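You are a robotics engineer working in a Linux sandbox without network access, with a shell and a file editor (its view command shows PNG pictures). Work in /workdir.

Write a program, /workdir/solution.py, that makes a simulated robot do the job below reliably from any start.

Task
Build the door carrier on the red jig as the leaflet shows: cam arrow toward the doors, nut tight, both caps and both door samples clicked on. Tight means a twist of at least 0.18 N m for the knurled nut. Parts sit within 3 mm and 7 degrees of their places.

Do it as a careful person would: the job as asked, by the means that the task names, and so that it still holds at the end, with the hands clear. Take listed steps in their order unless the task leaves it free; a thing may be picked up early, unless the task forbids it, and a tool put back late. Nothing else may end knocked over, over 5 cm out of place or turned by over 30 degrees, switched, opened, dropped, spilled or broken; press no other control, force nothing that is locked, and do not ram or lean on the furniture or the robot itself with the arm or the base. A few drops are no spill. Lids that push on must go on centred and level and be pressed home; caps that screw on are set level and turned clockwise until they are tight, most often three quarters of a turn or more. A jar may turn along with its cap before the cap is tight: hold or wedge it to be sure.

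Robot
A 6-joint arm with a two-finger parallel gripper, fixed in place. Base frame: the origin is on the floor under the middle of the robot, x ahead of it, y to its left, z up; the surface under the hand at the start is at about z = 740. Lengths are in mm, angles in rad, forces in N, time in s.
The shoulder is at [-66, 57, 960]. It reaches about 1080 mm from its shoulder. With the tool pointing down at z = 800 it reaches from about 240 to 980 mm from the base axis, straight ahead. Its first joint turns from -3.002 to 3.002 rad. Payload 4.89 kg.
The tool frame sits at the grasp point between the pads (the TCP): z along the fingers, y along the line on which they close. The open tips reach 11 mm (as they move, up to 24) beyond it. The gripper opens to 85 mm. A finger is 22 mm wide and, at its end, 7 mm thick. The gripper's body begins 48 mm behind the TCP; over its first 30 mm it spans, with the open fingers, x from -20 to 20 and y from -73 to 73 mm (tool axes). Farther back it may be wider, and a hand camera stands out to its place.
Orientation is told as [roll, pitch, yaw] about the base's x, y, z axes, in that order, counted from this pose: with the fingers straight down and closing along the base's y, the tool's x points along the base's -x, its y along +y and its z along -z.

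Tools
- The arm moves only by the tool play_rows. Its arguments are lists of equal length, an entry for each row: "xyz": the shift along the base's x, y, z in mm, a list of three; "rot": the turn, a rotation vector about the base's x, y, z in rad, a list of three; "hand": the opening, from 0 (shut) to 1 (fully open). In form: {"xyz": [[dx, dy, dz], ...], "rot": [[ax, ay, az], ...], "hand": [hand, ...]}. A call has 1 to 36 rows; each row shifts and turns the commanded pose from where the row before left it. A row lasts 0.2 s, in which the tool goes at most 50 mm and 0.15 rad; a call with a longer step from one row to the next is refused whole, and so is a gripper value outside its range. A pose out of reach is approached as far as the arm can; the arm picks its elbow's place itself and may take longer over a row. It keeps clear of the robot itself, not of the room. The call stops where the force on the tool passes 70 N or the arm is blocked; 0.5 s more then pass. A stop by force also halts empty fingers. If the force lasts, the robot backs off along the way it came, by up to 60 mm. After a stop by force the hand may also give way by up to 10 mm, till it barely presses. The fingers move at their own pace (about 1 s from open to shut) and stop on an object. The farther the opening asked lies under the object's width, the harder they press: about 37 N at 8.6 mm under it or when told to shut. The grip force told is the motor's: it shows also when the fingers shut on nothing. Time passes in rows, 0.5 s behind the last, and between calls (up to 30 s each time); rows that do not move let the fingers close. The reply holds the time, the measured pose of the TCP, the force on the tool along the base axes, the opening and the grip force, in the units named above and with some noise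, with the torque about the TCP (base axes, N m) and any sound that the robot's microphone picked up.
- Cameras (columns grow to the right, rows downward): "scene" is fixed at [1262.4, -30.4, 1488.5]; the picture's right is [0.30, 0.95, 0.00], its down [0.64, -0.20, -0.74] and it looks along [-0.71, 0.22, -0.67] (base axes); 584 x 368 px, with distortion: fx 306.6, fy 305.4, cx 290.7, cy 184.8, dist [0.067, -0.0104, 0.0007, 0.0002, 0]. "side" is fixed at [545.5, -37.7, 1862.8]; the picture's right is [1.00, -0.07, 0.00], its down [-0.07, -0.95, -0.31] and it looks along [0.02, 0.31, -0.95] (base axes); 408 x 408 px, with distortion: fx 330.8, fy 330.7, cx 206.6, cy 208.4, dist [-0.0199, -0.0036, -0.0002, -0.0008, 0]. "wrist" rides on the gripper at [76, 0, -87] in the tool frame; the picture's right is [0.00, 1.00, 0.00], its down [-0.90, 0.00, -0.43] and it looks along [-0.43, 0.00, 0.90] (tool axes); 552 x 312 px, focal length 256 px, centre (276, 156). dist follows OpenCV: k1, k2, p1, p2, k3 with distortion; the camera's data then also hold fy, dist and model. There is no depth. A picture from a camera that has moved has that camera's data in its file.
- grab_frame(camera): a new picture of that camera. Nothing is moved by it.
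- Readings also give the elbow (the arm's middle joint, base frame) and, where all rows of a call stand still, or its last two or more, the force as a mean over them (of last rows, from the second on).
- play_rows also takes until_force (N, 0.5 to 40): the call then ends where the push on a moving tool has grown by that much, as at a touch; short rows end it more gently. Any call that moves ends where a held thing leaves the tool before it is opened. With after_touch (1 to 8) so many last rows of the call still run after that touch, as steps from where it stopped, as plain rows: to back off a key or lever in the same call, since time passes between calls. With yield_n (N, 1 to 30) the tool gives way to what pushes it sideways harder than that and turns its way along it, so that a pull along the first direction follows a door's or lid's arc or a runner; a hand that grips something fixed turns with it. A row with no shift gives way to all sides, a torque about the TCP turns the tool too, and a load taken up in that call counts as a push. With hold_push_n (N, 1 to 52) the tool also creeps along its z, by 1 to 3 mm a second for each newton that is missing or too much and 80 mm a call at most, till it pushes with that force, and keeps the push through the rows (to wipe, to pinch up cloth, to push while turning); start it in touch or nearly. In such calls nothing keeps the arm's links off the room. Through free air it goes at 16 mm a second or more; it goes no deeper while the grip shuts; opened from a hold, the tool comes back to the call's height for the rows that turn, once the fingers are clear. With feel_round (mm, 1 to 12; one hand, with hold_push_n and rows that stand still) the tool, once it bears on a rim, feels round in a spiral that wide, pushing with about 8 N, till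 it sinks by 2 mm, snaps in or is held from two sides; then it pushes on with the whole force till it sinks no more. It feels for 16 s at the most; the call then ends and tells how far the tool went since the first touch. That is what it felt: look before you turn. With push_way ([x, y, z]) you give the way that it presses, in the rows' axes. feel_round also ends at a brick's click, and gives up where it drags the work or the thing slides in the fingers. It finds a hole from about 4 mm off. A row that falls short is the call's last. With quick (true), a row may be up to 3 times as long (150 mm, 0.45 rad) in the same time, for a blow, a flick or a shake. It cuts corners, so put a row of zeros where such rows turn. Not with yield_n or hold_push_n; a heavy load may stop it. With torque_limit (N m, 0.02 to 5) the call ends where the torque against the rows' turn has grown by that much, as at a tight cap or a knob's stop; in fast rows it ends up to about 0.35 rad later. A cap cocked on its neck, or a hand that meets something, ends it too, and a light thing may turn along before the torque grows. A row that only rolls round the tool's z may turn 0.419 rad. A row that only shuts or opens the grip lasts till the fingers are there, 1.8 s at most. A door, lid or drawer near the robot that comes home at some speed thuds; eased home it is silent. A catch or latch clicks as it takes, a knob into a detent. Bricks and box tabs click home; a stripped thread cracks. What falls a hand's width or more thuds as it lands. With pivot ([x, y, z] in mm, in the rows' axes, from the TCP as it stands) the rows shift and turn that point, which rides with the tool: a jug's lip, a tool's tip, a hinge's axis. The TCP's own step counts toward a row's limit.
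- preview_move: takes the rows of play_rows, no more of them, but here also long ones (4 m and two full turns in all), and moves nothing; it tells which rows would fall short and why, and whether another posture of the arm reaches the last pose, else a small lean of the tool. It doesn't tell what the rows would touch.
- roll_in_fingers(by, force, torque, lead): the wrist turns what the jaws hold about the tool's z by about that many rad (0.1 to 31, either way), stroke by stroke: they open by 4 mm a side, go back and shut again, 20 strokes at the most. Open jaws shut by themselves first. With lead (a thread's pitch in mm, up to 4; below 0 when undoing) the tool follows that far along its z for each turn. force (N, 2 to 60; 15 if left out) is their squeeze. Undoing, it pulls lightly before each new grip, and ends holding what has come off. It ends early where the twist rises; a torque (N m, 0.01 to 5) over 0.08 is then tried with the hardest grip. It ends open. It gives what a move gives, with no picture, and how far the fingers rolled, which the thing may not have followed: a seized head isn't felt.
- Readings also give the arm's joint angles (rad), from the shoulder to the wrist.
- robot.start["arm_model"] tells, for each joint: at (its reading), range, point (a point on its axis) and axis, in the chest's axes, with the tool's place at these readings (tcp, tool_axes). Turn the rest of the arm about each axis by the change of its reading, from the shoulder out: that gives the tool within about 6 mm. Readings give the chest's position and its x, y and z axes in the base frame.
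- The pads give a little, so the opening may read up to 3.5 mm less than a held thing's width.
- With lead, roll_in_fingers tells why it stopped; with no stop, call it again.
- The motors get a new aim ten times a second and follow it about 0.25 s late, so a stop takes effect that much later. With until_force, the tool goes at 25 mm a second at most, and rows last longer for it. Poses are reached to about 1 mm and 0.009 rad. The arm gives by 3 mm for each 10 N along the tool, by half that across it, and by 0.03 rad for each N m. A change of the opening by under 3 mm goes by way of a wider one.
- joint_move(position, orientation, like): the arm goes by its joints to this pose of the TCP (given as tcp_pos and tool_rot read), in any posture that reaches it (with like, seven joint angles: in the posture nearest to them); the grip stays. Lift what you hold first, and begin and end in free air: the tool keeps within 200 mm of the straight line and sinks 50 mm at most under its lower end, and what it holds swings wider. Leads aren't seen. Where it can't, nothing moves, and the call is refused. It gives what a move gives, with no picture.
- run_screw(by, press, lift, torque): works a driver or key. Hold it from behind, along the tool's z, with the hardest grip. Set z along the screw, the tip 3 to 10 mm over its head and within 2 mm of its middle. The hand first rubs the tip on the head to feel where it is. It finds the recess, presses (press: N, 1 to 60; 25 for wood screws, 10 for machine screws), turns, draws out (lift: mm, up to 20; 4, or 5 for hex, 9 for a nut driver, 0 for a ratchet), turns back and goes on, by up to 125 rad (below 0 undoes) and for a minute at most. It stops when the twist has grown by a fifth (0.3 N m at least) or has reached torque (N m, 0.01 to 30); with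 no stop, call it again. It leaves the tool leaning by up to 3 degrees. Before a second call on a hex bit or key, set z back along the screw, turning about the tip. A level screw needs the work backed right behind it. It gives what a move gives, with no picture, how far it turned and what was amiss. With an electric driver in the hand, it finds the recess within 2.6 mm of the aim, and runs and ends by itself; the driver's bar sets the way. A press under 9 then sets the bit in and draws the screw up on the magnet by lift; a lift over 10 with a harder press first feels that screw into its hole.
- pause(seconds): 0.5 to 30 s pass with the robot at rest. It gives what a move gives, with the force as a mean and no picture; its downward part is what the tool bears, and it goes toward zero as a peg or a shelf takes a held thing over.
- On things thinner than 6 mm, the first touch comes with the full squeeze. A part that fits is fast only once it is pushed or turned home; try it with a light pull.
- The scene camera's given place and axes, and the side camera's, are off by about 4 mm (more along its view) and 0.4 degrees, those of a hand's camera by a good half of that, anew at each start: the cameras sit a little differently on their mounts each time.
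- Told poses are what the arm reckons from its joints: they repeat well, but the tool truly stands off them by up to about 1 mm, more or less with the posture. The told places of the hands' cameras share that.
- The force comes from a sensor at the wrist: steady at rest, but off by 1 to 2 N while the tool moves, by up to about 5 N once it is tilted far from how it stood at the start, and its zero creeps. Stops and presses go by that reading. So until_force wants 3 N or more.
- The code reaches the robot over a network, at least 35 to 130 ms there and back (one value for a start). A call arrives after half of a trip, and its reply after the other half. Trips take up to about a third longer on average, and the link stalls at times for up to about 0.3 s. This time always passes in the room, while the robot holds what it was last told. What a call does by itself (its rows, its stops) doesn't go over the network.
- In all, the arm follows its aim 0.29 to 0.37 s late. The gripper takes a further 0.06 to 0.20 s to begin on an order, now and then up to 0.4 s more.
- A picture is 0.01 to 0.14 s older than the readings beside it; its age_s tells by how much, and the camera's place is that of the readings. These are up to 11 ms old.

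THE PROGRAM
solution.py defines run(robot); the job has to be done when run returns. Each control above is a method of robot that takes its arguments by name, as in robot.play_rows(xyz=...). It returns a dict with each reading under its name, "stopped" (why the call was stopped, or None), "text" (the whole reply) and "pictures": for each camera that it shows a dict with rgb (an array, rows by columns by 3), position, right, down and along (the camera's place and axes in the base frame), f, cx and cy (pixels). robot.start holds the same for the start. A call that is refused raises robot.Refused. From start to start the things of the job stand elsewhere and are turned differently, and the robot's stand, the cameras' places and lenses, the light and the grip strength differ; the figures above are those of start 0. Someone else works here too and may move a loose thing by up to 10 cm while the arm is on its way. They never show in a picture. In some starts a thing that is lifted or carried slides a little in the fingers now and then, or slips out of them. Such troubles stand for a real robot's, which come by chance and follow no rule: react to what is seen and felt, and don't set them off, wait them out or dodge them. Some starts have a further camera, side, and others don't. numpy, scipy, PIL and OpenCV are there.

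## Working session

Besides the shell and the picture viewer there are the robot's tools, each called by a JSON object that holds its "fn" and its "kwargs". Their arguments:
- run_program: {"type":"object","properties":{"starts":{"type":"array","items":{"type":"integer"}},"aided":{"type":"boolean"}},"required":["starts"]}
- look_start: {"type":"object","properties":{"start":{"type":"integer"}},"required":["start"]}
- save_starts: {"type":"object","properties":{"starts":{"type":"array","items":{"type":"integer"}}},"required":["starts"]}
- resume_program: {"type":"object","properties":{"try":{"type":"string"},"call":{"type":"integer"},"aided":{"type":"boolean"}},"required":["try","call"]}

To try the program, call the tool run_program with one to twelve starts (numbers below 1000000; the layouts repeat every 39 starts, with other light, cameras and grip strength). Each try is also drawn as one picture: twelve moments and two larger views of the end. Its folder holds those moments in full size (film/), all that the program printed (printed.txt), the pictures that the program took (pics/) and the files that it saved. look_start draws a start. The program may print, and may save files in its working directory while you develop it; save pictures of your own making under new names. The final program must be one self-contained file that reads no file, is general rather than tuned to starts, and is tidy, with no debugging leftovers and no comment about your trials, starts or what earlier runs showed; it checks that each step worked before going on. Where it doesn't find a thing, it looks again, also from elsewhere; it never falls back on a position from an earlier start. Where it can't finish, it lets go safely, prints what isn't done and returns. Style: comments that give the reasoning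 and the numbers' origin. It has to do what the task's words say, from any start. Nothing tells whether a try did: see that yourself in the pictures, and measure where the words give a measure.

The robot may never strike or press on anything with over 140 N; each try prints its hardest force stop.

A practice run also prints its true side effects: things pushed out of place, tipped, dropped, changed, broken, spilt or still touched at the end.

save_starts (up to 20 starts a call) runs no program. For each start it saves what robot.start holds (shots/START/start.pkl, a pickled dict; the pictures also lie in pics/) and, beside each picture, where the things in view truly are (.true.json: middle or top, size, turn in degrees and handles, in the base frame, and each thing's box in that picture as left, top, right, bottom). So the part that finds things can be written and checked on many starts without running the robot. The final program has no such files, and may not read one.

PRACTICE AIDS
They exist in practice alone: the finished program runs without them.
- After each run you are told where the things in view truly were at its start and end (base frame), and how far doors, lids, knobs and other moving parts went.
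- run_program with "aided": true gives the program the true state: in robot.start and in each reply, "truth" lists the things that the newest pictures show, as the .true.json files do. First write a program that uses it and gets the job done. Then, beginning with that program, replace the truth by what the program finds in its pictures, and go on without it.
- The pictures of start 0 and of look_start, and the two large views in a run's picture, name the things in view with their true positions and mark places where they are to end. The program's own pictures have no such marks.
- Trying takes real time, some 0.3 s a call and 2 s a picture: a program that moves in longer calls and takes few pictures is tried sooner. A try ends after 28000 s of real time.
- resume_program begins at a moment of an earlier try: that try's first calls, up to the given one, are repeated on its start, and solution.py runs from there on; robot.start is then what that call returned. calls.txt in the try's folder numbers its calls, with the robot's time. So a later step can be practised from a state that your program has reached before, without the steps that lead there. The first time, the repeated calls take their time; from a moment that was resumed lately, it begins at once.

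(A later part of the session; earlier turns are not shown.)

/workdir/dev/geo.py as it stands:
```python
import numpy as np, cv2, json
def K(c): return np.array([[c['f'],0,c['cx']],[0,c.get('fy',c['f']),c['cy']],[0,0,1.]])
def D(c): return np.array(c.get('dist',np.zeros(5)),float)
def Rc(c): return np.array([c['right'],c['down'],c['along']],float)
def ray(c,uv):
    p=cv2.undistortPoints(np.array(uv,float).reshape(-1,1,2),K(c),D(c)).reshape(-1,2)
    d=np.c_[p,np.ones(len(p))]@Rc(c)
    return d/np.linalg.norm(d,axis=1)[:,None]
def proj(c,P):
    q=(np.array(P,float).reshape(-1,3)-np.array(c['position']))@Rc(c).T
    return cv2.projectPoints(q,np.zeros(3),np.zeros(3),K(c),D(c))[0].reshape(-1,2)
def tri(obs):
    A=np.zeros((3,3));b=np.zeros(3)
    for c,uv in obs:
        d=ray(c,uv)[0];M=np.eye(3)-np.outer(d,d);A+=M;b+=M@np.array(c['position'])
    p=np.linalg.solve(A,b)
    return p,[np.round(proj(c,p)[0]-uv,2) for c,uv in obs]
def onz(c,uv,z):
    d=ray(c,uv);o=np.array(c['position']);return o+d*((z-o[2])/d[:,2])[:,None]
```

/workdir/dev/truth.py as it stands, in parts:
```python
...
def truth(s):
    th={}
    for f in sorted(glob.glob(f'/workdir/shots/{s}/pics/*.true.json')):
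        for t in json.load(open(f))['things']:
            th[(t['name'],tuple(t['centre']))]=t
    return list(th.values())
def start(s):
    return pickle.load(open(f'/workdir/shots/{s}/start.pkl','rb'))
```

```bash
cd /workdir; cat src/b_shapes.py src/c_vision.py
```

```text
# ======================================================================================
# The things of the job. Sizes in mm, measured on close pictures from several sides.
# Each shape's origin lies on its underside, under the hole or pin that locates it.
# ======================================================================================

def rod(r, x, y, z0, z1):
    return prism(circle(r, x, y, 16), z0, z1)


def pin(x, y, z0, z1):
    """An 8 mm pin whose last 4 mm taper."""
    return [rod(4, x, y, z0, z1 - 4), np.array([ring(circle(4, x, y, 16), z1 - 4), ring(circle(2.6, x, y, 16), z1)])]


def swept(profile, y0, y1):
    """A profile given in x and z, drawn out along y."""
    x, z = np.array(profile, float).T
    return np.array([np.c_[x, np.full(len(x), y), z] for y in (y0, y1)])


def rounded_box(x0, x1, y0, y1, z0, z1, r=2.5):
    """Rounded long edges count only where they form the outline, hence the fine facets."""
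    a = rad([0, 22.5, 45, 67.5, 90])
    section = np.concatenate([np.c_[y + r * np.cos(a + k * np.pi / 2), z + r * np.sin(a + k * np.pi / 2)]
                              for k, (y, z) in enumerate([(y1 - r, z1 - r), (y0 + r, z1 - r),
                                                          (y0 + r, z0 + r), (y1 - r, z0 + r)])])
    return np.array([np.c_[np.full(len(section), x), section] for x in (x0, x1)])


def on_top(outline, z):
    return ring(outline, z), Z


def arm_seat(side):
    """An arm's place on the jig: on pins 40 and 70 mm from the stud, 45 degrees off the middle."""
    return flat(0, 0, 100, rad(-90 + 45 * side)) @ flat(40, 0, 0)


def jig_shape():
    """Origin: on the table under the stud; the doors come at -y, the dampers at +y."""
    solids = [prism(mirrored([(129.8, -165), (169.7, -110), (60.5, 64)]), 0, 10.9),
              prism(mirrored([(44.8, -75.2), (74.7, -45.3), (74.7, 61.4)]), 92.6, 99.9),
              box(-6.8, 6.8, -6.8, 6.8, 99.9, 122.1), rod(4.75, 0, 0, 122.1, 138.5),
              box(-61.8, 61.8, 33.6, 55.8, 99.9, 108.4)]
    marks = [on_top(rect(-25.5, 25.5, -150.1, -131), 10.9)]
    for side in (-1, 1):
        marks.append(on_top(rect(7.4 * side, 58.7 * side, 37.2, 52.1), 108.4))
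        on_arm = pin(0, 0, -0.1, 17.1) + pin(30, 0, -0.1, 17.1) + [
            box(120.6, 138.2, -24.6, 24.6, -89.1, -22.5),
            box(120.6, 138.2, 18.6, 24.6, -22.5, -16), box(120.6, 138.2, -24.6, -18.6, -22.5, -16)]
        solids += [apply(arm_seat(side), s) for s in on_arm]
    return Shape(solids, marks, bulk=[rod(22, 0, 0, 10.9, 92.6)], step=4)


def board_shape(side):
    """side is +1 for the right board and -1 for the left, its mirror image."""
    fittings = [box(-97, -61, 11, 59, 12, 44), box(-97, -61, -129, -78, 12, 22), rod(3, -6.5, -30.5, 12, 18)]
    fittings += [box(x, x + 7, y, y + 16, 12, 33) for x in (53.5, 79) for y in (41, 133)]
    return Shape([box(-115, 115, -165, 165, 0, 12)], bulk=[s * (side, 1, 1) for s in fittings], step=6)


def holder_shape(side):
    """The socket opens toward +x; the side block of the right holder lies at -y."""
    mouth = np.array([(61.2, -11.1, 3.5), (61.2, 11.1, 3.5), (61.2, 11.1, 19.6), (61.2, -11.1, 19.6)])
    return Shape([rounded_box(-20.2, 61.2, -15.9, 15.9, 0, 27),
                  rounded_box(4, 59, -28.9, -15.9, 2.5, 23.2) * (1, side, 1)],
                 [on_top(circle(3.8), 27), on_top(circle(7, 45), 27), on_top(rect(14, 19.9, -8.4, 8.4), 27),
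                  on_top(rect(23, 28.9, -8.4, 8.4), 27), (mouth, X)])


def door_shape():
    """The panel's back lies at y = 0; the tongue points along +y, its middle at z = 86.5."""
    taper = np.array([[(-w, y, 86.5 - h), (w, y, 86.5 - h), (w, y, 86.5 + h), (-w, y, 86.5 + h)]
                      for w, y, h in ((10.25, 43.7, 7.5), (6.05, 50.1, 3.5))])
    plate = swept([(31.5, 95.3), (-31.5, 95.3), (-31.5, 70), (-24, 62), (24, 62), (31.5, 70)], 0, 4.6)
    knob = swept(circle(10, 0, 49, 12), -35.5, -17.8)
    return Shape([box(-59.9, 59.9, -17.8, 0, 0, 99.8), plate, box(-12.5, 12.5, 4.6, 24.5, 75.5, 97.8),
                  box(-10.25, 10.25, 24.5, 43.7, 79, 94), taper], bulk=[knob], step=3)


def cam_shape():
    """A disc drawn out to a nose along +x, which carries the arrow."""
    a = rad(np.linspace(53.5, 306.5, 27))
    outline = np.r_[27.5 * np.c_[np.cos(a), np.sin(a)], [(40.6, -1.7), (40.6, 1.7)]]
    return Shape([prism(outline, 0, 12)], [on_top(rect(-7.2, 7.2, -7.2, 7.2), 12),
                                           on_top([(21.7, -7.3), (37, 0), (21.7, 7.3)], 12)])


def washer_shape(r, height, hole):
    return Shape([prism(circle(r, n=32), 0, height)],
                 [on_top(circle(hole), height), (ring(circle(hole), 0), -Z)])


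LEAFLET_SLOPE = pose((0, 0, 9), X * rad(60))  # an A3 sheet that leans back by 30 degrees
SHAPES = {
    "jig": jig_shape(),
    "left board": board_shape(-1),
    "right board": board_shape(1),
    "leaflet": Shape([apply(LEAFLET_SLOPE, box(-210, 210, 0, 297, -2, 0))],
                     bulk=[np.array([[(x, 2, 0), (x, 200, 0), (x, 125, 215)] for x in (-200, 200)], float)], step=8),
    "arm": Shape([box(-20.5, 48.2, -18, 18, 0, 12.5),
                  swept([(48.2, 0), (110.4, -22), (110.4, -9.5), (48.2, 12.5)], -18, 18),
                  box(110.4, 203.4, -18, 18, -22, -9.5), box(200.3, 203.4, -18, 18, -9.5, 11.8),
                  *pin(182, 0, -9.5, 36.4)],
                 [on_top(circle(4.4), 12.5), on_top(circle(4.4, 30), 12.5)], step=3),
    "left holder": holder_shape(-1),
    "right holder": holder_shape(1),
    "door": door_shape(),
    "damper": Shape([box(-25, 25, -7, 7, 0, 19),
                     np.array([np.c_[np.full(16, x), circle(2.3, 0, 7, 16)] for x in (25, 38)])], step=2),
    "cam": cam_shape(),
    "nut": washer_shape(16.8, 15, 5.7),
    "bush": washer_shape(13, 8, 4.8),
    "cap": Shape([prism(circle(10, n=32), 0, 13), np.array([ring(circle(10, n=32), 13), ring(circle(9, n=32), 14)])],
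                 [(ring(circle(4.3), 0), -Z)]),
}


# The hand. Its camera sits in the tool frame as the robot's description gives it.
HAND_CAMERA = pose((75.6, 0, -87), np.array([(0, 1, 0), (-0.9027, 0, -0.4303), (-0.4303, 0, 0.9027)]).T)
FULL_OPENING = 85.0


def tip_reach(opening):
    """How far the tips stand beyond the TCP: they ride on links of 57 mm (11 open, 24 shut)."""
    return np.sqrt(57.05 ** 2 - (opening / 2 - 5.2) ** 2) - 32.6


@functools.lru_cache(None)
def finger_shape(opening):
    """What the fingers hide in the hand camera's picture, with a millimetre to spare."""
    h, tip = opening / 2, tip_reach(opening)
    one = [box(-12, 12, h - 1, h + 8, tip - 38, tip + 1), box(-10, 10, h + 7, h + 15, tip - 38, tip - 4),
           box(-16, 16, h - 1, h + 20, tip - 58, tip - 36), box(-15, 15, h + 15, h + 36, tip - 56, tip - 37),
           np.array([ring(rect(-15, 15, h + 15, h + 36), tip - 45), ring(rect(-15, 15, 45, 75), -70)])]
    return Shape([], bulk=one + [s * (1, -1, 1) for s in one])


def hand_boxes(opening, shut=None):
    """Boxes (low and high corners, y >= 0 half) round the hand while it shuts down to `shut`."""
    shut = opening if shut is None else shut
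    h, inner, high, low = opening / 2, shut / 2, tip_reach(opening), tip_reach(shut)
    return np.array([
        [(-11, inner, high - 8), (11, h + 7.5, low)],  # tips
        [(-11, inner, high - 38), (11, h + 14, low - 6)],  # fingers
        [(-16, inner, high - 58), (16, h + 32, low - 36)],  # knuckles
        [(-19, -9, -50), (19, min(h + 44, 74), low - 52)],  # links
        [(-30, -9, -90), (30, 46, -50)], [(-19, -9, -90), (19, 74, -48)],  # body
        [(-43, -9, -290), (43, 45, -85)],  # flange and wrist
        [(40, -9, -130), (108, 20, -72)], [(-60, -9, -128), (-30, 25, -76)],  # camera, cable box
    ], float)


# ======================================================================================
# Pictures, and fitting a shape's edges to them
# ======================================================================================

class View:
    """One picture with the pose of its camera (x right, y down, z along the view)."""

    def __init__(self, picture, mount=None, opening=None):
        self.f, self.centre = picture["f"], np.array([picture["cx"], picture["cy"]])
        rgb = np.ascontiguousarray(picture["rgb"])
        if "dist" in picture:
            lens = np.array([[self.f, 0, picture["cx"]], [0, picture["fy"], picture["cy"]], [0, 0, 1]])
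            ideal = np.array([[self.f, 0, picture["cx"]], [0, self.f, picture["cy"]], [0, 0, 1]])
            rgb = cv2.undistort(rgb, lens, np.array(picture["dist"], float), None, ideal)
        self.rgb = rgb
        axes = Rotation.from_matrix(np.array([picture[k] for k in ("right", "down", "along")]).T)
        self.told = pose(picture["position"], axes.as_matrix())
        self.mount = mount  # the hand camera's correction, shared by all of its views
        self.screens = []  # (shape, pose) of what stands before everything else
        if opening is not None:
            self.tool = self.told @ inv(HAND_CAMERA)
            self.screens.append((finger_shape(round(opening)), self.tool))

    @property
    def levels(self):
        return self.rgb.astype(np.float32)

    @property
    def T(self):
        return self.told if self.mount is None else self.told @ self.mount

    @property
    def eye(self):
        return self.T[:3, 3]

    def project(self, points):
        q = apply(inv(self.T), points)
        return self.centre + self.f * q[..., :2] / np.maximum(q[..., 2:], 1.0)

    def rays(self, pixels):
        p = (np.asarray(pixels, float) - self.centre) / self.f
        return np.concatenate([p, np.ones_like(p[..., :1])], -1) @ self.T[:3, :3].T

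    def on_level(self, pixels, z):
        rays = self.rays(pixels)
        return self.eye + rays * (z - self.eye[2]) / np.minimum(rays[..., 2:], -1e-3)

    def inside(self, pixels, margin=2.0):
        size = np.array(self.rgb.shape[1::-1])
        return ((pixels > margin) & (pixels < size - 1 - margin)).all(-1)

    def sees(self, points, others=()):
        """Which points lie in the picture, behind neither the hand nor the other things."""
        seen = self.inside(self.project(points))
        for shape, T in [*self.screens, *others]:
            if seen.any():
                seen[seen] = ~shape.hides(T, self.eye, points[seen])
        return seen

    def colours(self, pixels):
        p = np.asarray(pixels, np.float32)
        grid = p.reshape(-1, p.shape[-2] if p.ndim > 2 else 1, 2)
        out = cv2.remap(self.levels, grid, None, cv2.INTER_LINEAR, borderMode=cv2.BORDER_REPLICATE)
        return out.reshape(*p.shape[:-1], 3)

    def mask(self, shape, T):
        """The pixels that a shape covers."""
        out = np.zeros(self.rgb.shape[:2], np.uint8)
        for solid in shape.solids:
            corners = apply(T, solid.reshape(-1, 3))
            if apply(inv(self.T), corners)[:, 2].max() > 5:
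                hull = cv2.convexHull(np.clip(self.project(corners), -2e4, 2e4).astype(np.float32))
                cv2.fillConvexPoly(out, np.round(hull * 8).astype(np.int32), 1, shift=3)
        return out > 0


class Edges:
    """A shape's visible edge samples in one view, with the contrast along their normals."""

    STEP = 0.5  # px between the entries of a profile

    def __init__(self, view, shape, T, others, reach):
        index = shape.visible(T, view.eye)
        self.index = index = index[view.sees(apply(T, shape.points[index]), others)]
        self.count = len(index)
        if not self.count:
            return
        self.points = points = apply(T, shape.points[index])
        self.pixels = view.project(points)
        tangent = unit(view.project(points + 0.2 * shape.along[index] @ T[:3, :3].T) - self.pixels)
        self.normal = tangent[:, ::-1] * (1, -1)
        # pixels along the normal for each mm that a point moves
        q = apply(inv(view.T), points)
        self.gain = (np.c_[self.normal, -(self.normal * q[:, :2]).sum(1) / q[:, 2]]
                     * view.f / q[:, 2:]) @ view.T[:3, :3].T
        self.offsets = np.arange(-np.ceil(reach), np.ceil(reach) + 0.01, self.STEP)
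        s = np.r_[self.offsets[0] - [1, 0.5], self.offsets, self.offsets[-1] + [0.5, 1]]
        line = self.pixels[:, None] + s[:, None] * self.normal[:, None]
        left, mid, right = view.colours([line + k * tangent[:, None] for k in (-1, 0, 1)])
        strip = (left + mid + right) / 3
        across = np.linalg.norm(strip[:, 4:] - strip[:, :-4], axis=2)
        along = np.linalg.norm(ndimage.uniform_filter1d(left - right, 3, axis=1)[:, 2:-2], axis=2)
        self.slope = across
        # Contrast against the local brightness; edges that cross the sample's do not count.
        contrast = np.maximum(across - 0.6 * along, 0) / (strip[:, 2:-2].mean(2) + 25)
        peak = across >= ndimage.maximum_filter1d(across, 5, axis=1)
        peak[:, [0, -1]] = False
        self.strength = peak * contrast ** 2 / (contrast ** 2 + 0.12 ** 2)

    def jacobian(self, origin, axes):
        """Pixels per mm of shift and per rad of turn about `origin`, along the given axes."""
        return np.c_[self.gain @ axes, np.cross(self.points - origin, self.gain) @ axes]

    def spread(self, width):
        """Profiles in which a peak also counts, for less, up to `width` px beside it."""
        out = self.strength.copy()
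        for k in range(1, int(width / self.STEP) + 1):
            fade = 1 - (k * self.STEP / (width + self.STEP)) ** 2
            out[:, k:] = np.maximum(out[:, k:], fade * self.strength[:, :-k])
            out[:, :-k] = np.maximum(out[:, :-k], fade * self.strength[:, k:])
        return out

    def match(self, width):
        """Offset (px) and weight of the best peak near each sample."""
        vote = self.strength / (1 + (self.offsets / width) ** 2) ** 2
        best = np.clip(vote.argmax(1), 1, len(self.offsets) - 2)
        row = np.arange(self.count)
        a, b, c = (self.slope[row, best + k] for k in (-1, 0, 1))
        fine = np.clip(0.5 * (a - c) / np.minimum(a - 2 * b + c, -1e-3), -1, 1)
        return self.offsets[best] + fine * self.STEP, vote[row, best]


class Fit:
    def __init__(self, T, score, count):
        self.T, self.score, self.count = T, score, count


def nudged(T, delta, origin, axes):
    return pose(origin + axes @ delta[:3], axes @ delta[3:]) @ shifted(T, -origin)


def fit(shape, T, views, sigma, others=(), axes=None, pivot=None, search=True):
    """The pose near T at which the shape's edges lie best on those of the pictures.

    sigma: how far T may be off (three mm, three rad; 0 keeps that freedom fixed), along
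    `axes` and about `pivot` (a point of the shape). A coarse vote over many poses comes
    first, so that a neighbouring edge does not catch the fit; least squares follow.
    The score is the share of the visible edges that was found.
    """
    sigma = np.asarray(sigma, float)
    axes = np.eye(3) if axes is None else axes
    pivot = shape.middle if pivot is None else np.asarray(pivot, float)
    dice = np.random.default_rng(0)
    moved = np.zeros(6)

    def edges(reach):
        found = [Edges(v, shape, T, others, reach) for v in views]
        return [e for e in found if e.count]

    doubt = sigma
    while search:
        scale = max(v.f / np.linalg.norm(v.eye - apply(T, pivot)) for v in views)
        reach = 2.5 * scale * np.hypot(doubt[:3].max(), doubt[3:].max() * shape.radius * 0.7)
        if reach < 3:
            break
        found = edges(min(reach, 40) + 2)
        if not found:
            break
        trials = np.r_[np.zeros((1, 6)), dice.normal(size=(1200, 6))]
        votes = np.zeros(len(trials))
        for e in found:
            some = np.unique(np.linspace(0, e.count - 1, 160).astype(int))
            table = np.pad(e.spread(max(1.0, reach / 6))[some], ((0, 0), (1, 1)))
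            shift = e.jacobian(apply(T, pivot), axes)[some] @ (trials * doubt).T
            column = np.clip(np.rint((shift - e.offsets[0]) / e.STEP) + 1, 0, table.shape[1] - 1).astype(int)
            votes += np.take_along_axis(table, column, 1).mean(0) * e.count
        far = (((moved + trials * doubt) / np.maximum(sigma, 1e-9)) ** 2).sum(1)
        best = trials[np.argmax(votes / sum(e.count for e in found) - 0.004 * far)] * doubt
        T, moved, doubt = nudged(T, best, apply(T, pivot), axes), moved + best, doubt / 3
    score = count = 0
    for width in (2.0, 1.5, 1.0, 1.0):
        found = edges(4)
        count = sum(e.count for e in found)
        if count < 8:
            return Fit(T, 0.0, count)
        J = np.concatenate([e.jacobian(apply(T, pivot), axes) for e in found]) * sigma
        offset, weight = np.concatenate([e.match(width) for e in found], axis=1)
        score = np.concatenate([e.match(1.5)[1] for e in found]).mean()
        # Neighbouring samples err alike, so each is trusted to 1 px only.
        step = np.linalg.solve((J.T * weight) @ J + np.eye(6),
                               J.T @ (weight * offset) - moved / np.maximum(sigma, 1e-9)) * sigma
        T, moved = nudged(T, step, apply(T, pivot), axes), moved + step
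    return Fit(T, score, count)
```

```bash
cd /workdir; cat src/d_motion.py; cat dev/lib.py dev/aid.py dev/truth.py
```

```text
# ======================================================================================
# The arm: what it reaches, what stands in its way, and moving it
# ======================================================================================

DOWN = np.diag([-1.0, 1.0, -1.0])  # the tool's axes at roll = pitch = yaw = 0


class Trouble(Exception):
    """A step did not work out; whoever catches this looks again and retries, or gives up."""


class Kinematics:
    """Closed-form joint angles of this six-joint arm, in the elbow-up posture it starts in."""

    def __init__(self, start):
        model = start["arm_model"]
        p, axis = np.array(model["point"]), np.array(model["axis"])
        self.foot = np.array(start["chest position"]) + p[0]
        self.upper, self.fore = (np.linalg.norm(np.cross(b - a, axis[1])) for a, b in ((p[1], p[3]), (p[3], p[4])))
        self.offset = (p[5] - p[0]) @ axis[1]
        self.link = (p[5] - p[6]) @ axis[5]
        self.hand = (np.array(model["tcp"]) - p[5]) @ axis[6]

    def solve(self, T):
        """(reach to spare in mm, turn of the first joint, of the last, points along the wrist)."""
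        wrist = T[:3, 3] - self.hand * T[:3, 2] - self.foot
        r = np.hypot(*wrist[:2])
        first = np.arctan2(wrist[1], wrist[0]) - np.arcsin(min(1.0, self.offset / r))
        out, side = np.array([np.cos(first), np.sin(first), 0]), np.array([-np.sin(first), np.cos(first), 0])
        link = unit(np.cross(T[:3, 2], side))
        bend = wrist - self.link * link
        span = np.hypot(bend @ out, bend[2])
        last = np.arctan2(T[:3, 0] @ np.cross(link, T[:3, 2]), -T[:3, 0] @ link)
        # Stay off a stretched or folded elbow, the wrist's singular pose and the last joint's end.
        spare = min(self.upper + self.fore - 6 - span, bend @ out - 200,
                    300 * (0.9 - abs(T[:3, 2] @ side)), 300 * (2.97 - abs(last)))
        end = bend - self.offset * side
        lift = np.arctan2(bend[2], bend @ out) + np.arccos(min(1.0, span / (self.upper + self.fore)))
        elbow = self.upper * (np.cos(lift) * out + np.sin(lift) * Z)
        return spare, first, last, self.foot + np.array([wrist, bend, *np.linspace(end, elbow, 5)[:4]])

    def reaches(self, T, spare=0.0):
        return self.solve(T)[0] >= spare

    def lean_and_spin(self, T):
        """The tool's lean from straight down, and its yaw counted as the joints wind it up."""
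        lean = turn_between(-Z, T[:3, 2])
        spin = yaw_of(pose(turn=-lean)[:3, :3] @ T[:3, :3] @ DOWN)
        _, first, last, _ = self.solve(T)
        return np.r_[lean, first - last + wrap(spin - first + last)]

    def between(self, A, B, step=45.0, turn=0.14):
        """Poses along the straight way from A to B that do not wind the last joint past its end."""
        a, b = self.lean_and_spin(A), self.lean_and_spin(B)
        n = int(max(np.linalg.norm(B[:3, 3] - A[:3, 3]) / step,
                    (np.linalg.norm(b[:3] - a[:3]) + abs(b[3] - a[3])) / turn)) + 1
        poses = []
        for t in np.arange(1, n + 1) / n:
            c = a + t * (b - a)
            poses.append(pose(A[:3, 3] + t * (B[:3, 3] - A[:3, 3]),
                              (pose(turn=c[:3]) @ flat(0, 0, 0, c[3]))[:3, :3] @ DOWN))
        return poses


class Thing:
    def __init__(self, kind, T):
        self.kind, self.shape, self.T = kind, SHAPES[kind], T
        self.built = False

    @property
    def middle(self):
        return apply(self.T, self.shape.middle)


class World:
    """The things that have been found, as obstacles and as screens before the camera."""

    def __init__(self, kinematics):
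        self.kinematics = kinematics
        self.table = 740.0
        self.things = []

    def all(self, *kinds):
        return [t for t in self.things if t.kind in kinds]

    def screens(self, *but):
        return [(t.shape, t.T) for t in self.things if t not in but]

    def clearance(self, T, boxes, but=(), enough=40.0):
        """The least gap (mm, `enough` at most) between the hand at T, its arm and all else."""
        half = (boxes[:, 1] - boxes[:, 0]) / 2
        centre = boxes.mean(1)
        lowest = (T[2, 3] + centre[:, 0] * T[2, 0] + centre[:, 2] * T[2, 2] - np.abs(centre[:, 1] * T[2, 1])
                  - half @ np.abs(T[2, :3])).min()
        gap = min(enough, lowest - self.table)
        joints = self.kinematics.solve(T)[3]
        axis = T[:3, 3] - np.outer([0, 80, 160, 240], T[:3, 2])
        for thing in self.things:
            if thing in but or np.linalg.norm(np.r_[axis, joints] - thing.middle, axis=1).min() > thing.shape.radius + 190:
                continue
            points = apply(thing.T, thing.shape.skin)
            points = points[points[:, 2] > lowest - gap]
            if not len(points):
                continue
            if points[:, 2].max() > joints[:, 2].min() - 62 - gap:  # the wrist's bodies are 62 mm round
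                gap = min(gap, np.linalg.norm(points[:, None] - joints, axis=2).min() - 62)
            local = apply(inv(T), points)
            local[:, 1] = np.abs(local[:, 1])
            local = local[((local > boxes[:, 0].min(0) - enough) & (local < boxes[:, 1].max(0) + enough)).all(1)]
            if len(local):
                out = np.abs(local[:, None] - centre) - half
                gap = min(gap, (np.linalg.norm(np.maximum(out, 0), axis=2) + np.minimum(out.max(2), 0)).min())
        return gap


class Hand:
    """Sends the rows, keeps track of the commanded pose and knows what the fingers hold."""

    def __init__(self, robot, world):
        self.robot, self.world, self.kinematics = robot, world, world.kinematics
        self.mount = np.eye(4)  # correction of the hand camera's told pose
        self.held = self.grip = None  # the thing in the fingers, and its pose in the tool frame
        self._read(robot.start)
        self.aim, self.asked = self.T, min(self.opening, FULL_OPENING)

    def _read(self, reply):
        self.reply = reply
        self.T = pose(reply["tcp_pos"], Rotation.from_euler("xyz", reply["tool_rot"]).as_matrix() @ DOWN)
        self.opening, self.force = reply["opening"], np.array(reply["contact_force"])
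        if self.held:
            self.held.T = self.T @ self.grip

    def call(self, control, **arguments):
        """One control of the robot after which the commanded pose is known only as measured."""
        try:
            self._read(getattr(self.robot, control)(**arguments))
        except self.robot.Refused as refusal:
            raise Trouble(f"{control} was refused: {refusal}")
        self.aim = self.T
        return self.reply

    def play(self, poses, opening=None, **manner):
        """Go through the poses, a row each. Returns why the robot stopped early, if it did."""
        if opening is not None:
            self.asked = float(np.clip(opening, 0, FULL_OPENING))
        for k in range(0, len(poses), 36):
            chain = [self.aim, *poses[k:k + 36]]
            self.call("play_rows", xyz=[(b[:3, 3] - a[:3, 3]).tolist() for a, b in zip(chain, chain[1:])],
                      rot=[rotvec(b[:3, :3] @ a[:3, :3].T).tolist() for a, b in zip(chain, chain[1:])],
                      hand=[self.asked / FULL_OPENING] * (len(chain) - 1), **manner)
            if self.reply["stopped"]:
                return self.reply["stopped"]
            if not set(manner) - {"until_force"} and np.linalg.norm(self.T[:3, 3] - chain[-1][:3, 3]) < 15:
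                self.aim = chain[-1]
        return None

    def line(self, T, step=45.0, opening=None, **manner):
        return self.play(self.kinematics.between(self.aim, T, step), opening, **manner)

    def set_opening(self, opening):
        self.play([self.aim], opening)

    def boxes(self, opening=None):
        """The hand's boxes, and those round the solids of what it holds."""
        boxes = list(hand_boxes(self.opening if opening is None else max(opening, self.opening),
                                self.opening if opening is None else min(opening, self.opening)))
        for solid in self.held.shape.solids if self.held else ():
            p = apply(self.grip, solid.reshape(-1, 3))
            boxes.append([(p[:, 0].min(), -9, p[:, 2].min()), (p[:, 0].max(), np.abs(p[:, 1]).max(), p[:, 2].max())])
        return np.array(boxes)

    def gap(self, T, opening=None, enough=40.0):
        return self.world.clearance(T, self.boxes(opening), [self.held], enough)

    def raised(self, T, z):
        """T lifted to a height, and drawn toward the robot as far as the reach asks for."""
        up = shifted(T, Z * max(0.0, z - T[2, 3]))
        inward = unit((self.kinematics.foot - T[:3, 3]) * (1, 1, 0))
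        for _ in range(15):
            if self.kinematics.reaches(up, 5):
                break
            up = shifted(up, inward * 15)
        return up

    def route(self, goal, opening=None):
        """Corners of the lowest way to the goal that keeps 20 mm clear (less close to its ends)."""
        start, boxes = self.aim, self.boxes(opening)
        ends = [(T[:3, 3], self.gap(T, opening)) for T in (start, goal)]

        def free(A, B):
            for T in self.kinematics.between(A, B, 15, 0.2):
                need = min(20.0, *(gap - 3 + 0.15 * np.linalg.norm(T[:3, 3] - at) for at, gap in ends))
                if not self.kinematics.reaches(T, -4) or self.world.clearance(T, boxes, [self.held], 21) < need:
                    return False
            return True

        if free(start, goal):
            return [goal]
        lowest = max(start[2, 3], goal[2, 3])
        for z in [lowest] + [z for z in self.world.table + np.arange(140, 440, 45) if z > lowest + 15]:
            a, b = self.raised(start, z), self.raised(goal, z)
            if not (free(start, a) and free(b, goal)):
                continue
            if free(a, b):
                return [a, b, goal]
            # Round what stands between (or round the robot's own foot), on a circle of easy reach.
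            half = self.kinematics.between(a, b, 1e4, 0.1)
            middle = half[len(half) // 2]
            radial = (middle[:3, 3] - self.kinematics.foot) * (1, 1, 0)
            via = shifted(middle, unit(radial) * 520 - radial)
            if free(a, via) and free(via, b):
                return [a, via, b, goal]
        raise Trouble("no free way for the hand")

    def go(self, goal, opening=None):
        """Travel through free air. The arm lags by 0.3 s, so it rests a row at each corner."""
        poses, last = [], self.aim
        for corner in self.route(goal, opening):
            if not np.allclose(corner, last, atol=1e-6):
                poses += self.kinematics.between(last, corner, 35 if self.held else 48) + [corner]
                last = corner
        if self.play(poses or [goal], opening):
            raise Trouble(f"the hand was stopped on its way: {self.reply['stopped']}")

    def picture(self):
        picture = self.robot.grab_frame(camera="wrist")["pictures"]["wrist"]
        return View(picture, self.mount, self.opening)

    def stance(self, target, heading, tilt, distance):
        """The tool pose whose camera looks at the target, `tilt` from straight down."""
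        camera = flat(*target, heading) @ pose(turn=-Y * tilt) @ pose(Z * distance, np.array([Y, X, -Z]).T)
        return camera @ inv(HAND_CAMERA)

    def look_at(self, target, distance, tilt=rad(20), heading=None, subject=None, unlike=()):
        """Take a picture from the handiest free pose near the wished one that shows the target.

        With `unlike` (earlier views) the line of sight differs from theirs by 25 degrees or more.
        """
        target = np.asarray(target, float)
        now = self.kinematics.lean_and_spin(self.aim)[3]
        heading = now if heading is None else heading
        probes = target + [(0, 0, 0)]
        if subject is not None:
            top = apply(subject.T, subject.shape.corners)
            probes = top[np.linspace(0, len(top) - 1, 16).astype(int)]
        screens = self.world.screens(subject, self.held)
        options = []
        for turn, t, far in itertools.product(rad(np.arange(-180, 180, 22.5)), rad([0, 12, 25, 38, 50, 62]),
                                              (1.0, 1.2, 1.5, 1.9)):
            options.append((abs(turn) * 0.5 + abs(t - tilt) * 2 + (far - 1) * 2.5, heading + turn, t, far * distance))
        best = None
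        for cost, *how in sorted(options):
            if best is not None and cost > best[0]:
                break
            T = self.stance(target, *how)
            eye = apply(T, HAND_CAMERA[:3, 3])
            if any(unit(eye - target) @ unit(v.eye - target) > np.cos(rad(25)) for v in unlike):
                continue
            if not self.kinematics.reaches(T, 5) or self.gap(T, enough=19) < 18:
                continue
            cost += 6 * np.any([shape.hides(at, eye, probes) for shape, at in screens] or [[False]], axis=0).mean()
            if best is None or cost < best[0]:
                best = cost, T
        if best is None:
            raise Trouble("no pose to look from")
        self.go(best[1])
        return self.picture()
import glob,os,sys,types
def source():
    return ''.join(open(f).read() for f in sorted(glob.glob('/workdir/src/*.py')))
exec(compile(source(),'/workdir/dev/_all.py','exec'),globals())
open('/workdir/dev/_all.py','w').write(source())
np.set_printoptions(precision=2,suppress=True,linewidth=160)
def up(im,k): return cv2.resize(im,None,fx=k,fy=k,interpolation=cv2.INTER_CUBIC)
def gam(im,g=0.75): return (255*(im/255.)**g).astype(np.uint8)
def grid(ims,n):
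    ims=list(ims)
    while len(ims)%n: ims.append(np.zeros_like(ims[0]))
    return np.vstack([np.hstack(ims[i:i+n]) for i in range(0,len(ims),n)])
def overlay(view,things,k=3,size=None,at=None,text=None,g=.75):
    im=up(gam(view.rgb[:,:,::-1],g),k).copy();cols=[(0,255,0),(255,0,255),(0,255,255),(255,255,0),(0,0,255)]
    for n,(sh,T) in enumerate(things):
        i=sh.visible(T,view.eye);p=apply(T,sh.points[i]);p=p[view.sees(p,[t for m,t in enumerate(things) if m!=n])]
        for u,v in (view.project(p)+.5)*k-.5:
            cv2.circle(im,(int(round(u)),int(round(v))),1 if k>3.5 else 0,cols[n%5],-1)
            if k<=3.5: im[int(round(v)):int(round(v))+2,int(round(u)):int(round(u))+2]=cols[n%5]
    if size:
        sh,T=things[0] if things else (None,None)
        c=(view.project(apply(T,sh.middle) if at is None else np.array(at,float))+.5)*k
        im=cv2.getRectSubPix(im,size,(float(np.round(c[0]))+.5,float(np.round(c[1]))+.5))
    if text: cv2.putText(im,text,(3,15),0,.5,(0,255,255),1)
    return im
"""development only: truth as Things, and a recording wrapper round the robot"""
from lib import *
import pickle,time,zlib,traceback
KIND={'carrier jig':'jig','carrier arm':'arm','pivot bush':'bush','left door holder':'left holder','right door holder':'right holder','pivot cap':'cap','door sample':'door','knurled nut':'nut','damper':'damper','cam':'cam','leaflet':'leaflet'}
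def thing_of(t):
    k=KIND.get(t['name'])
    if not k: return None
    sh=SHAPES[k];yaw=rad(t['yaw']+{'left holder':-90,'right holder':-90,'cam':-90}.get(k,0))
    return Thing(k,flat(*t['centre'],yaw)@flat(*-sh.middle))
def true_things(T):
    out=[x for x in map(thing_of,T) if x]
    for x in list(out):
        if 'holder' in x.kind:
            s=1 if x.kind[0]=='r' else -1
            out.append(Thing(x.kind.split()[0]+' board',x.T@inv(flat(69*s,-125,12,rad(90)))))
    return out
class Rec:
    def __init__(s,robot):
        s._r=robot;s.start=robot.start;s.Refused=robot.Refused;s.f=open('rec.pkl','wb');s._log('start',{},robot.start);s.n=0
    def _log(s,name,k,r):
        r=dict(r)
        if r.get('pictures'): r['pictures']={c:{**p,'rgb':cv2.imencode('.png',p['rgb'])[1]} for c,p in r['pictures'].items()}
        pickle.dump((name,k,r),s.f);s.f.flush()
    def __getattr__(s,name):
        def f(**k):
            r=getattr(s._r,name)(**k);s.n+=1;s._log(name,k,r);return r
        return f
def load(path):
    out=[]
    with open(path+'/rec.pkl','rb') as f:
        while 1:
            try: n,k,r=pickle.load(f)
            except (EOFError,pickle.UnpicklingError): return out
            for p in (r.get('pictures') or {}).values(): p['rgb']=cv2.imdecode(p['rgb'],1)
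            out.append((n,k,r))
import json,glob,pickle,numpy as np
def truth(s):
    th={}
    for f in sorted(glob.glob(f'/workdir/shots/{s}/pics/*.true.json')):
        for t in json.load(open(f))['things']:
            th[(t['name'],tuple(t['centre']))]=t
    return list(th.values())
def start(s):
    return pickle.load(open(f'/workdir/shots/{s}/start.pkl','rb'))
```

View /workdir/start0/pics/000_scene.png

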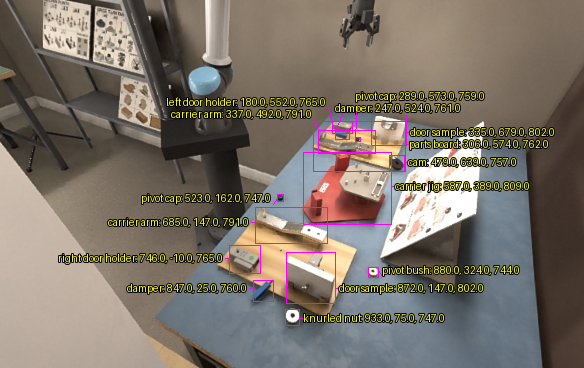

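View /workdir/start0/pics/000_wrist.png

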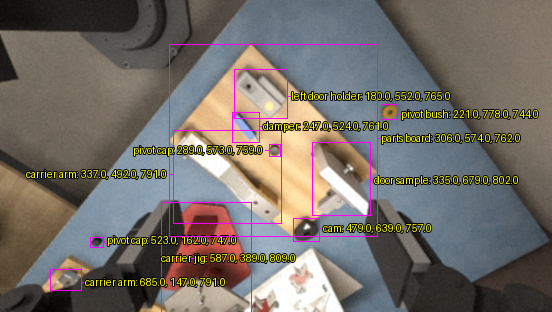

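```bash
cd /workdir; ls v | head -50; cat dev/t1.py; cat solution.py; cd dev; python -c "
from truth import *
for t in truth(0): print(t)
s=start(0); print(s.keys()); print({k:(v if k!='rgb' else v.shape) for k,v in s['pictures']['wrist'].items()})
"
```

```text
a.png
b.png
c.png
l0.png
l1.png
l2.png
l3.png
m0.png
m1.png
scene.png
side.png
wrist.png
from geo import *; import pickle
np.set_printoptions(precision=1,suppress=True)
log=pickle.load(open('../runs/004_start0/log.pkl','rb'))
def px(i,x,y,off,box,k): return (log[i][5],(np.array([x,y])-off+.5)/k-.5+box)
A=lambda i,x,y: px(i,x,y,{0:(0,0),1:(830,0),3:(0,700),7:(830,700),11:(0,0),12:(830,0),14:(0,700),15:(830,700)}[i],(110,0),2.5)
def loc(p,o,yaw):
    c,s=np.cos(np.radians(yaw)),np.sin(np.radians(yaw));d=p-o;return np.array([c*d[0]+s*d[1],-s*d[0]+c*d[1],d[2]])
J=lambda p: loc(p,np.array([587,389,740]),-45)
def T(n,*o,f=J): p,e=tri(o);print(n,f(p),np.abs(e).max())
T('plate',A(1,1078,146),A(3,155,826),A(0,315,351));T('plate',A(1,1405,145),A(3,657,824),A(0,518,351))
T('plate',A(1,1509,250),A(3,757,952));T('plate',A(1,975,256),A(3,64,958))
T('plate back',A(12,974,113),A(0,572,633),A(7,855,795));
T('pin',A(1,1044,222),A(3,150,993));T('pin',A(1,1128,303),A(3,282,1060));T('pin',A(1,1353,302),A(3,539,1058));T('pin',A(1,1436,218),A(3,668,990),A(7,1483,970))
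T('boss',A(1,1213,392),A(3,384,1136));T('boss',A(1,1268,392),A(3,440,1136))
T('stud',A(3,411,1208),A(12,1245,413),A(11,436,497))
T('slot',A(12,1010,140),A(0,550,630),A(7,905,880));T('slot',A(12,1012,228),A(0,548,588),A(7,1026,884));T('slot',A(12,1508,185),A(0,282,630),A(11,755,185))
T('slotin',A(12,1230,172),A(1,1270,612));T('slotin',A(12,1228,234),A(1,1270,556))
T('base',A(0,650,175),A(14,425,917),A(15,1262,797));T('base',A(14,553,1095),A(15,1382,970));
for n,o in [('base back',A(15,1125,1235)),('label',A(0,370,202)),('label',A(0,461,238)),('post',A(15,1180,882)),('post',A(15,1143,912)),('post',A(15,1300,975))]:
    print(n,J(onz(o[0],o[1],748)[0]))
T('post',A(14,350,955),A(15,1180,1070));T('post',A(14,292,1012),A(15,1135,1130));T('post ear',A(14,503,1105),A(15,1318,1175));T('post ear',A(14,442,1165),A(15,1265,1205));T('post ear',A(14,325,925),A(15,1165,1090))
B=lambda i,x,y: px(i,x,y,{17:(0,0),18:(880,0),19:(0,475),20:(880,475),25:(0,950),26:(880,950)}[i],(100,60),2.5)
f=lambda p: loc(p,np.array([685,147,740]),-135)
T('hole',B(17,745,238),B(19,489,717),B(20,1606,734),f=f);T('hole',B(17,644,238),B(19,353,718),B(20,1512,734),f=f)
T('end',B(17,813,179),B(19,581,637),B(20,1687,693),f=f);T('end',B(17,813,299),B(19,581,797),B(20,1647,768),f=f);T('endlow',B(19,578,650),B(20,1675,669),f=f)
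T('knee',B(17,584,179),B(19,270,637),B(20,1463,690),f=f);T('knee',B(17,382,187),B(18,1557,171),B(20,1267,648),f=f)
T('pin top',B(18,1255,245),B(20,1016,788),B(25,440,1262),B(17,88,243),f=f);T('pin foot',B(18,1272,245),B(20,1060,688),B(17,165,243),f=f)
T('flange',B(18,1172,167),B(20,958,686),B(25,513,1128),B(17,64,185),f=f);T('flange',B(18,1188,167),B(20,968,686),B(17,76,185),f=f);T('flange foot',B(18,1208,174),B(20,996,647),B(17,114,188),f=f)
T('board',B(17,90,149),B(18,1151,125),B(20,941,565),f=f);T('peg',B(17,458,440),B(20,1336,776),B(25,254,1368),f=f)
for n,o,z in [('blk',B(20,1478,640),784),('blk',B(20,1630,640),784),('blk',B(20,1472,604),752),('blk',B(20,1612,604),752),('blk',B(20,1068,604),752),('blk',B(20,1208,604),752)]: print(n,f(onz(o[0],o[1],z)[0]))
C=lambda i,x,y: px(i,x,y,(((i-27)%4)*486,((i-27)//4)*405),(186,80),2.7)
f=lambda p: loc(p,np.array([746,-10,740]),45)
T('dot',C(27,271,343),C(28,755,316),C(29,1078,250),C(30,1579,264),C(31,373,581),C(32,850,625),C(33,1175,483),C(34,1660,556),f=f)
T('hole',C(27,270,101),C(28,761,165),C(29,1319,247),C(30,1793,264),C(31,132,583),C(32,619,623),C(33,1176,723),f=f)
for n,o,z in [('c',C(31,24,502),777),('c',C(31,460,666),777),('s',C(31,157,733),771),('s',C(31,443,733),771),('d',C(31,336,581),779),('d',C(31,411,581),779),('w',C(31,206,538),779),('w',C(31,237,628),779),('w',C(31,254,538),779),('w',C(31,286,628),779)]: print(n,f(onz(o[0],o[1],z)[0]))
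E_=lambda i,x,y: px(i,x,y,{35:(0,0),36:(600,0),38:(1200,0),39:(0,550),40:(600,550),42:(1200,550)}[i],(156,40),2.5)
f=lambda p: loc(p,np.array([872,147,740]),45)
T('top',E_(39,397,575),E_(40,1022,686),f=f);T('top',E_(39,477,575),E_(40,1120,688),f=f);T('top',E_(36,668,408),E_(38,1368,137),f=f)
T('tip',E_(35,272,176),E_(36,866,248),E_(39,178,870),E_(40,782,895),f=f);T('tongue',E_(35,251,199),E_(36,850,274),E_(39,203,890),E_(40,806,917),f=f)
T('block',E_(35,241,284),E_(36,845,345),E_(39,288,902),E_(40,886,933),f=f);T('block',E_(35,349,284),E_(36,946,345),E_(39,288,793),E_(40,886,863),f=f);T('blocklow',E_(40,886,804),E_(39,295,803),f=f)
T('screw',E_(35,295,341),E_(36,895,381),E_(39,343,847),E_(40,937,908),f=f)
T('rest',E_(35,146,331),E_(36,744,200),f=f);T('rest',E_(35,194,331),E_(36,790,200),f=f);T('knob',E_(42,1497,578),E_(39,490,846),f=f)
import sys; sys.path.insert(0,'/workdir/dev')
from base import *
def run(robot):
    a=Arm(robot);log=[]
    c=robot.start['pictures']['scene']
    az=np.arctan2(c['along'][1],c['along'][0])
    t=c['position']+c['along']*330+c['down']*-60
    print(t)
    t=t-[0,0,70]
    a.go([*a.p[:2],1150]); a.go(t)
    for yaw in (az,az-np.pi/2):
        a.go(t,rz(yaw)@R0)
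        for h in (1,.55,.25,0):
            a.rows([[0,0,0]],hand=h); print(h,a.r['opening'],a.r['time'],a.r['finger_force'])
            log.append((robot.grab_frame(camera='scene')['pictures']['scene'],a.pic() if yaw==az else None,a.p,a.R,a.r['opening']))
    pickle.dump(log,open('log.pkl','wb'))
    a.go([*a.p[:2],1100],R0); a.go([560,250,1000]); a.go([560,250,800])
    for d in ([0,0,0],[0,0,0],[.3,0,0],[.3,0,0],[0,.3,0],[0,.3,0],[0,0,-.3],[0,0,-.3],[-5,0,0],[0,0,0],[5,0,0],[0,0,0]):
        a.rows([d]);print(d,a.p,a.r['tool_rot'],a.r['contact_force'],a.r['time'])
    for h in (0,.25,.5,.75,1):
        a.rows([[0,0,0]],hand=h);a.go([560,250,775])
        a.rows([[0,0,-1.5]]*24,until_force=4);print(h,a.r['opening'],a.p,a.r['contact_force'],a.r['stopped'],a.r['time'])
        a.rows([[0,0,0]]*2);print('   ',a.p,a.r['contact_force'])
        a.rows([[0,0,-1]]+[[0,0,0]]*2);print('   ',a.p,a.r['contact_force'])
        a.go([560,250,780])
    print(a.r['text'])
    print(robot.preview_move(xyz=[[600,0,0]],rot=[[0,0,0]],hand=[1]))
{'name': 'carrier jig', 'centre': [587.0, 389.0, 809.0], 'size': [335.0, 231.0, 139.0], 'yaw': -45.0, 'tilt': 0, 'foot_top_z': [740.0, 879.0], 'box': [161, 202, 251, 312]}
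{'name': 'carrier arm', 'centre': [337.0, 492.0, 791.0], 'size': [225.0, 36.0, 58.0], 'yaw': -134.0, 'tilt': 0, 'foot_top_z': [762.0, 820.0], 'box': [173, 130, 281, 223]}
{'name': 'damper', 'centre': [247.0, 524.0, 761.0], 'size': [63.0, 14.0, 19.0], 'yaw': 36.0, 'tilt': 0, 'foot_top_z': [752.0, 771.0], 'box': [232, 112, 259, 142]}
{'name': 'pivot bush', 'centre': [221.0, 778.0, 744.0], 'size': [26.0, 26.0, 8.0], 'yaw': -43.0, 'tilt': 0, 'foot_top_z': [740.0, 748.0], 'box': [381, 104, 397, 119]}
{'name': 'left door holder', 'centre': [180.0, 552.0, 765.0], 'size': [45.0, 27.0, 82.0], 'yaw': 136.0, 'tilt': 90, 'foot_top_z': [752.0, 779.0], 'box': [234, 69, 287, 118]}
{'name': 'carrier arm', 'centre': [685.0, 147.0, 791.0], 'size': [225.0, 36.0, 58.0], 'yaw': -135.0, 'tilt': 0, 'foot_top_z': [762.0, 820.0], 'box': [50, 269, 81, 290]}
{'name': 'damper', 'centre': [847.0, 25.0, 760.0], 'size': [63.0, 14.0, 19.0], 'yaw': 112.0, 'tilt': 21, 'foot_top_z': [739.0, 780.0]}
{'name': 'pivot bush', 'centre': [880.0, 324.0, 744.0], 'size': [26.0, 26.0, 8.0], 'yaw': 163.0, 'tilt': 0, 'foot_top_z': [740.0, 748.0]}
{'name': 'right door holder', 'centre': [746.0, -10.0, 765.0], 'size': [45.0, 27.0, 82.0], 'yaw': 135.0, 'tilt': 90, 'foot_top_z': [752.0, 779.0]}
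{'name': 'cam', 'centre': [479.0, 639.0, 757.0], 'size': [55.0, 69.0, 12.0], 'yaw': -81.0, 'tilt': 21, 'foot_top_z': [736.0, 779.0], 'box': [293, 218, 319, 241]}
{'name': 'pivot cap', 'centre': [289.0, 573.0, 759.0], 'size': [20.0, 20.0, 14.0], 'yaw': 97.0, 'tilt': 0, 'foot_top_z': [752.0, 766.0], 'box': [269, 144, 280, 156]}
{'name': 'door sample', 'centre': [335.0, 679.0, 802.0], 'size': [120.0, 100.0, 85.0], 'yaw': -134.0, 'tilt': 90, 'foot_top_z': [752.0, 852.0], 'box': [312, 142, 370, 215]}
{'name': 'pivot cap', 'centre': [523.0, 162.0, 747.0], 'size': [20.0, 20.0, 14.0], 'yaw': -51.0, 'tilt': 0, 'foot_top_z': [740.0, 754.0], 'box': [90, 237, 103, 247]}
{'name': 'door sample', 'centre': [872.0, 147.0, 802.0], 'size': [120.0, 100.0, 85.0], 'yaw': 45.0, 'tilt': 90, 'foot_top_z': [752.0, 852.0]}
{'name': 'knurled nut', 'centre': [933.0, 75.0, 747.0], 'size': [34.0, 34.0, 15.0], 'yaw': 121.0, 'tilt': 0, 'foot_top_z': [740.0, 755.0]}
{'name': 'parts board', 'centre': [306.0, 574.0, 762.0], 'size': [230.0, 330.0, 44.0], 'yaw': -44.0, 'tilt': 0, 'foot_top_z': [740.0, 784.0], 'box': [169, 44, 377, 236]}
dict_keys(['stopped', 'text', 'time', 'tcp_pos', 'tool_rot', 'contact_force', 'moment', 'opening', 'finger_force', 'joint angles', 'elbow', 'chest position', 'chest axes', 'pictures', 'arm_model'])
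{'position': array([  96.2,  575. , 1195.1]), 'right': array([ 8.e-04,  1.e+00, -6.e-04]), 'down': array([ 9.027e-01, -6.000e-04,  4.303e-01]), 'along': array([ 4.303e-01, -9.000e-04, -9.027e-01]), 'f': 255.8, 'cx': 276.0, 'cy': 156.0, 'age_s': 0.024, 'rgb': (312, 552, 3)}
```

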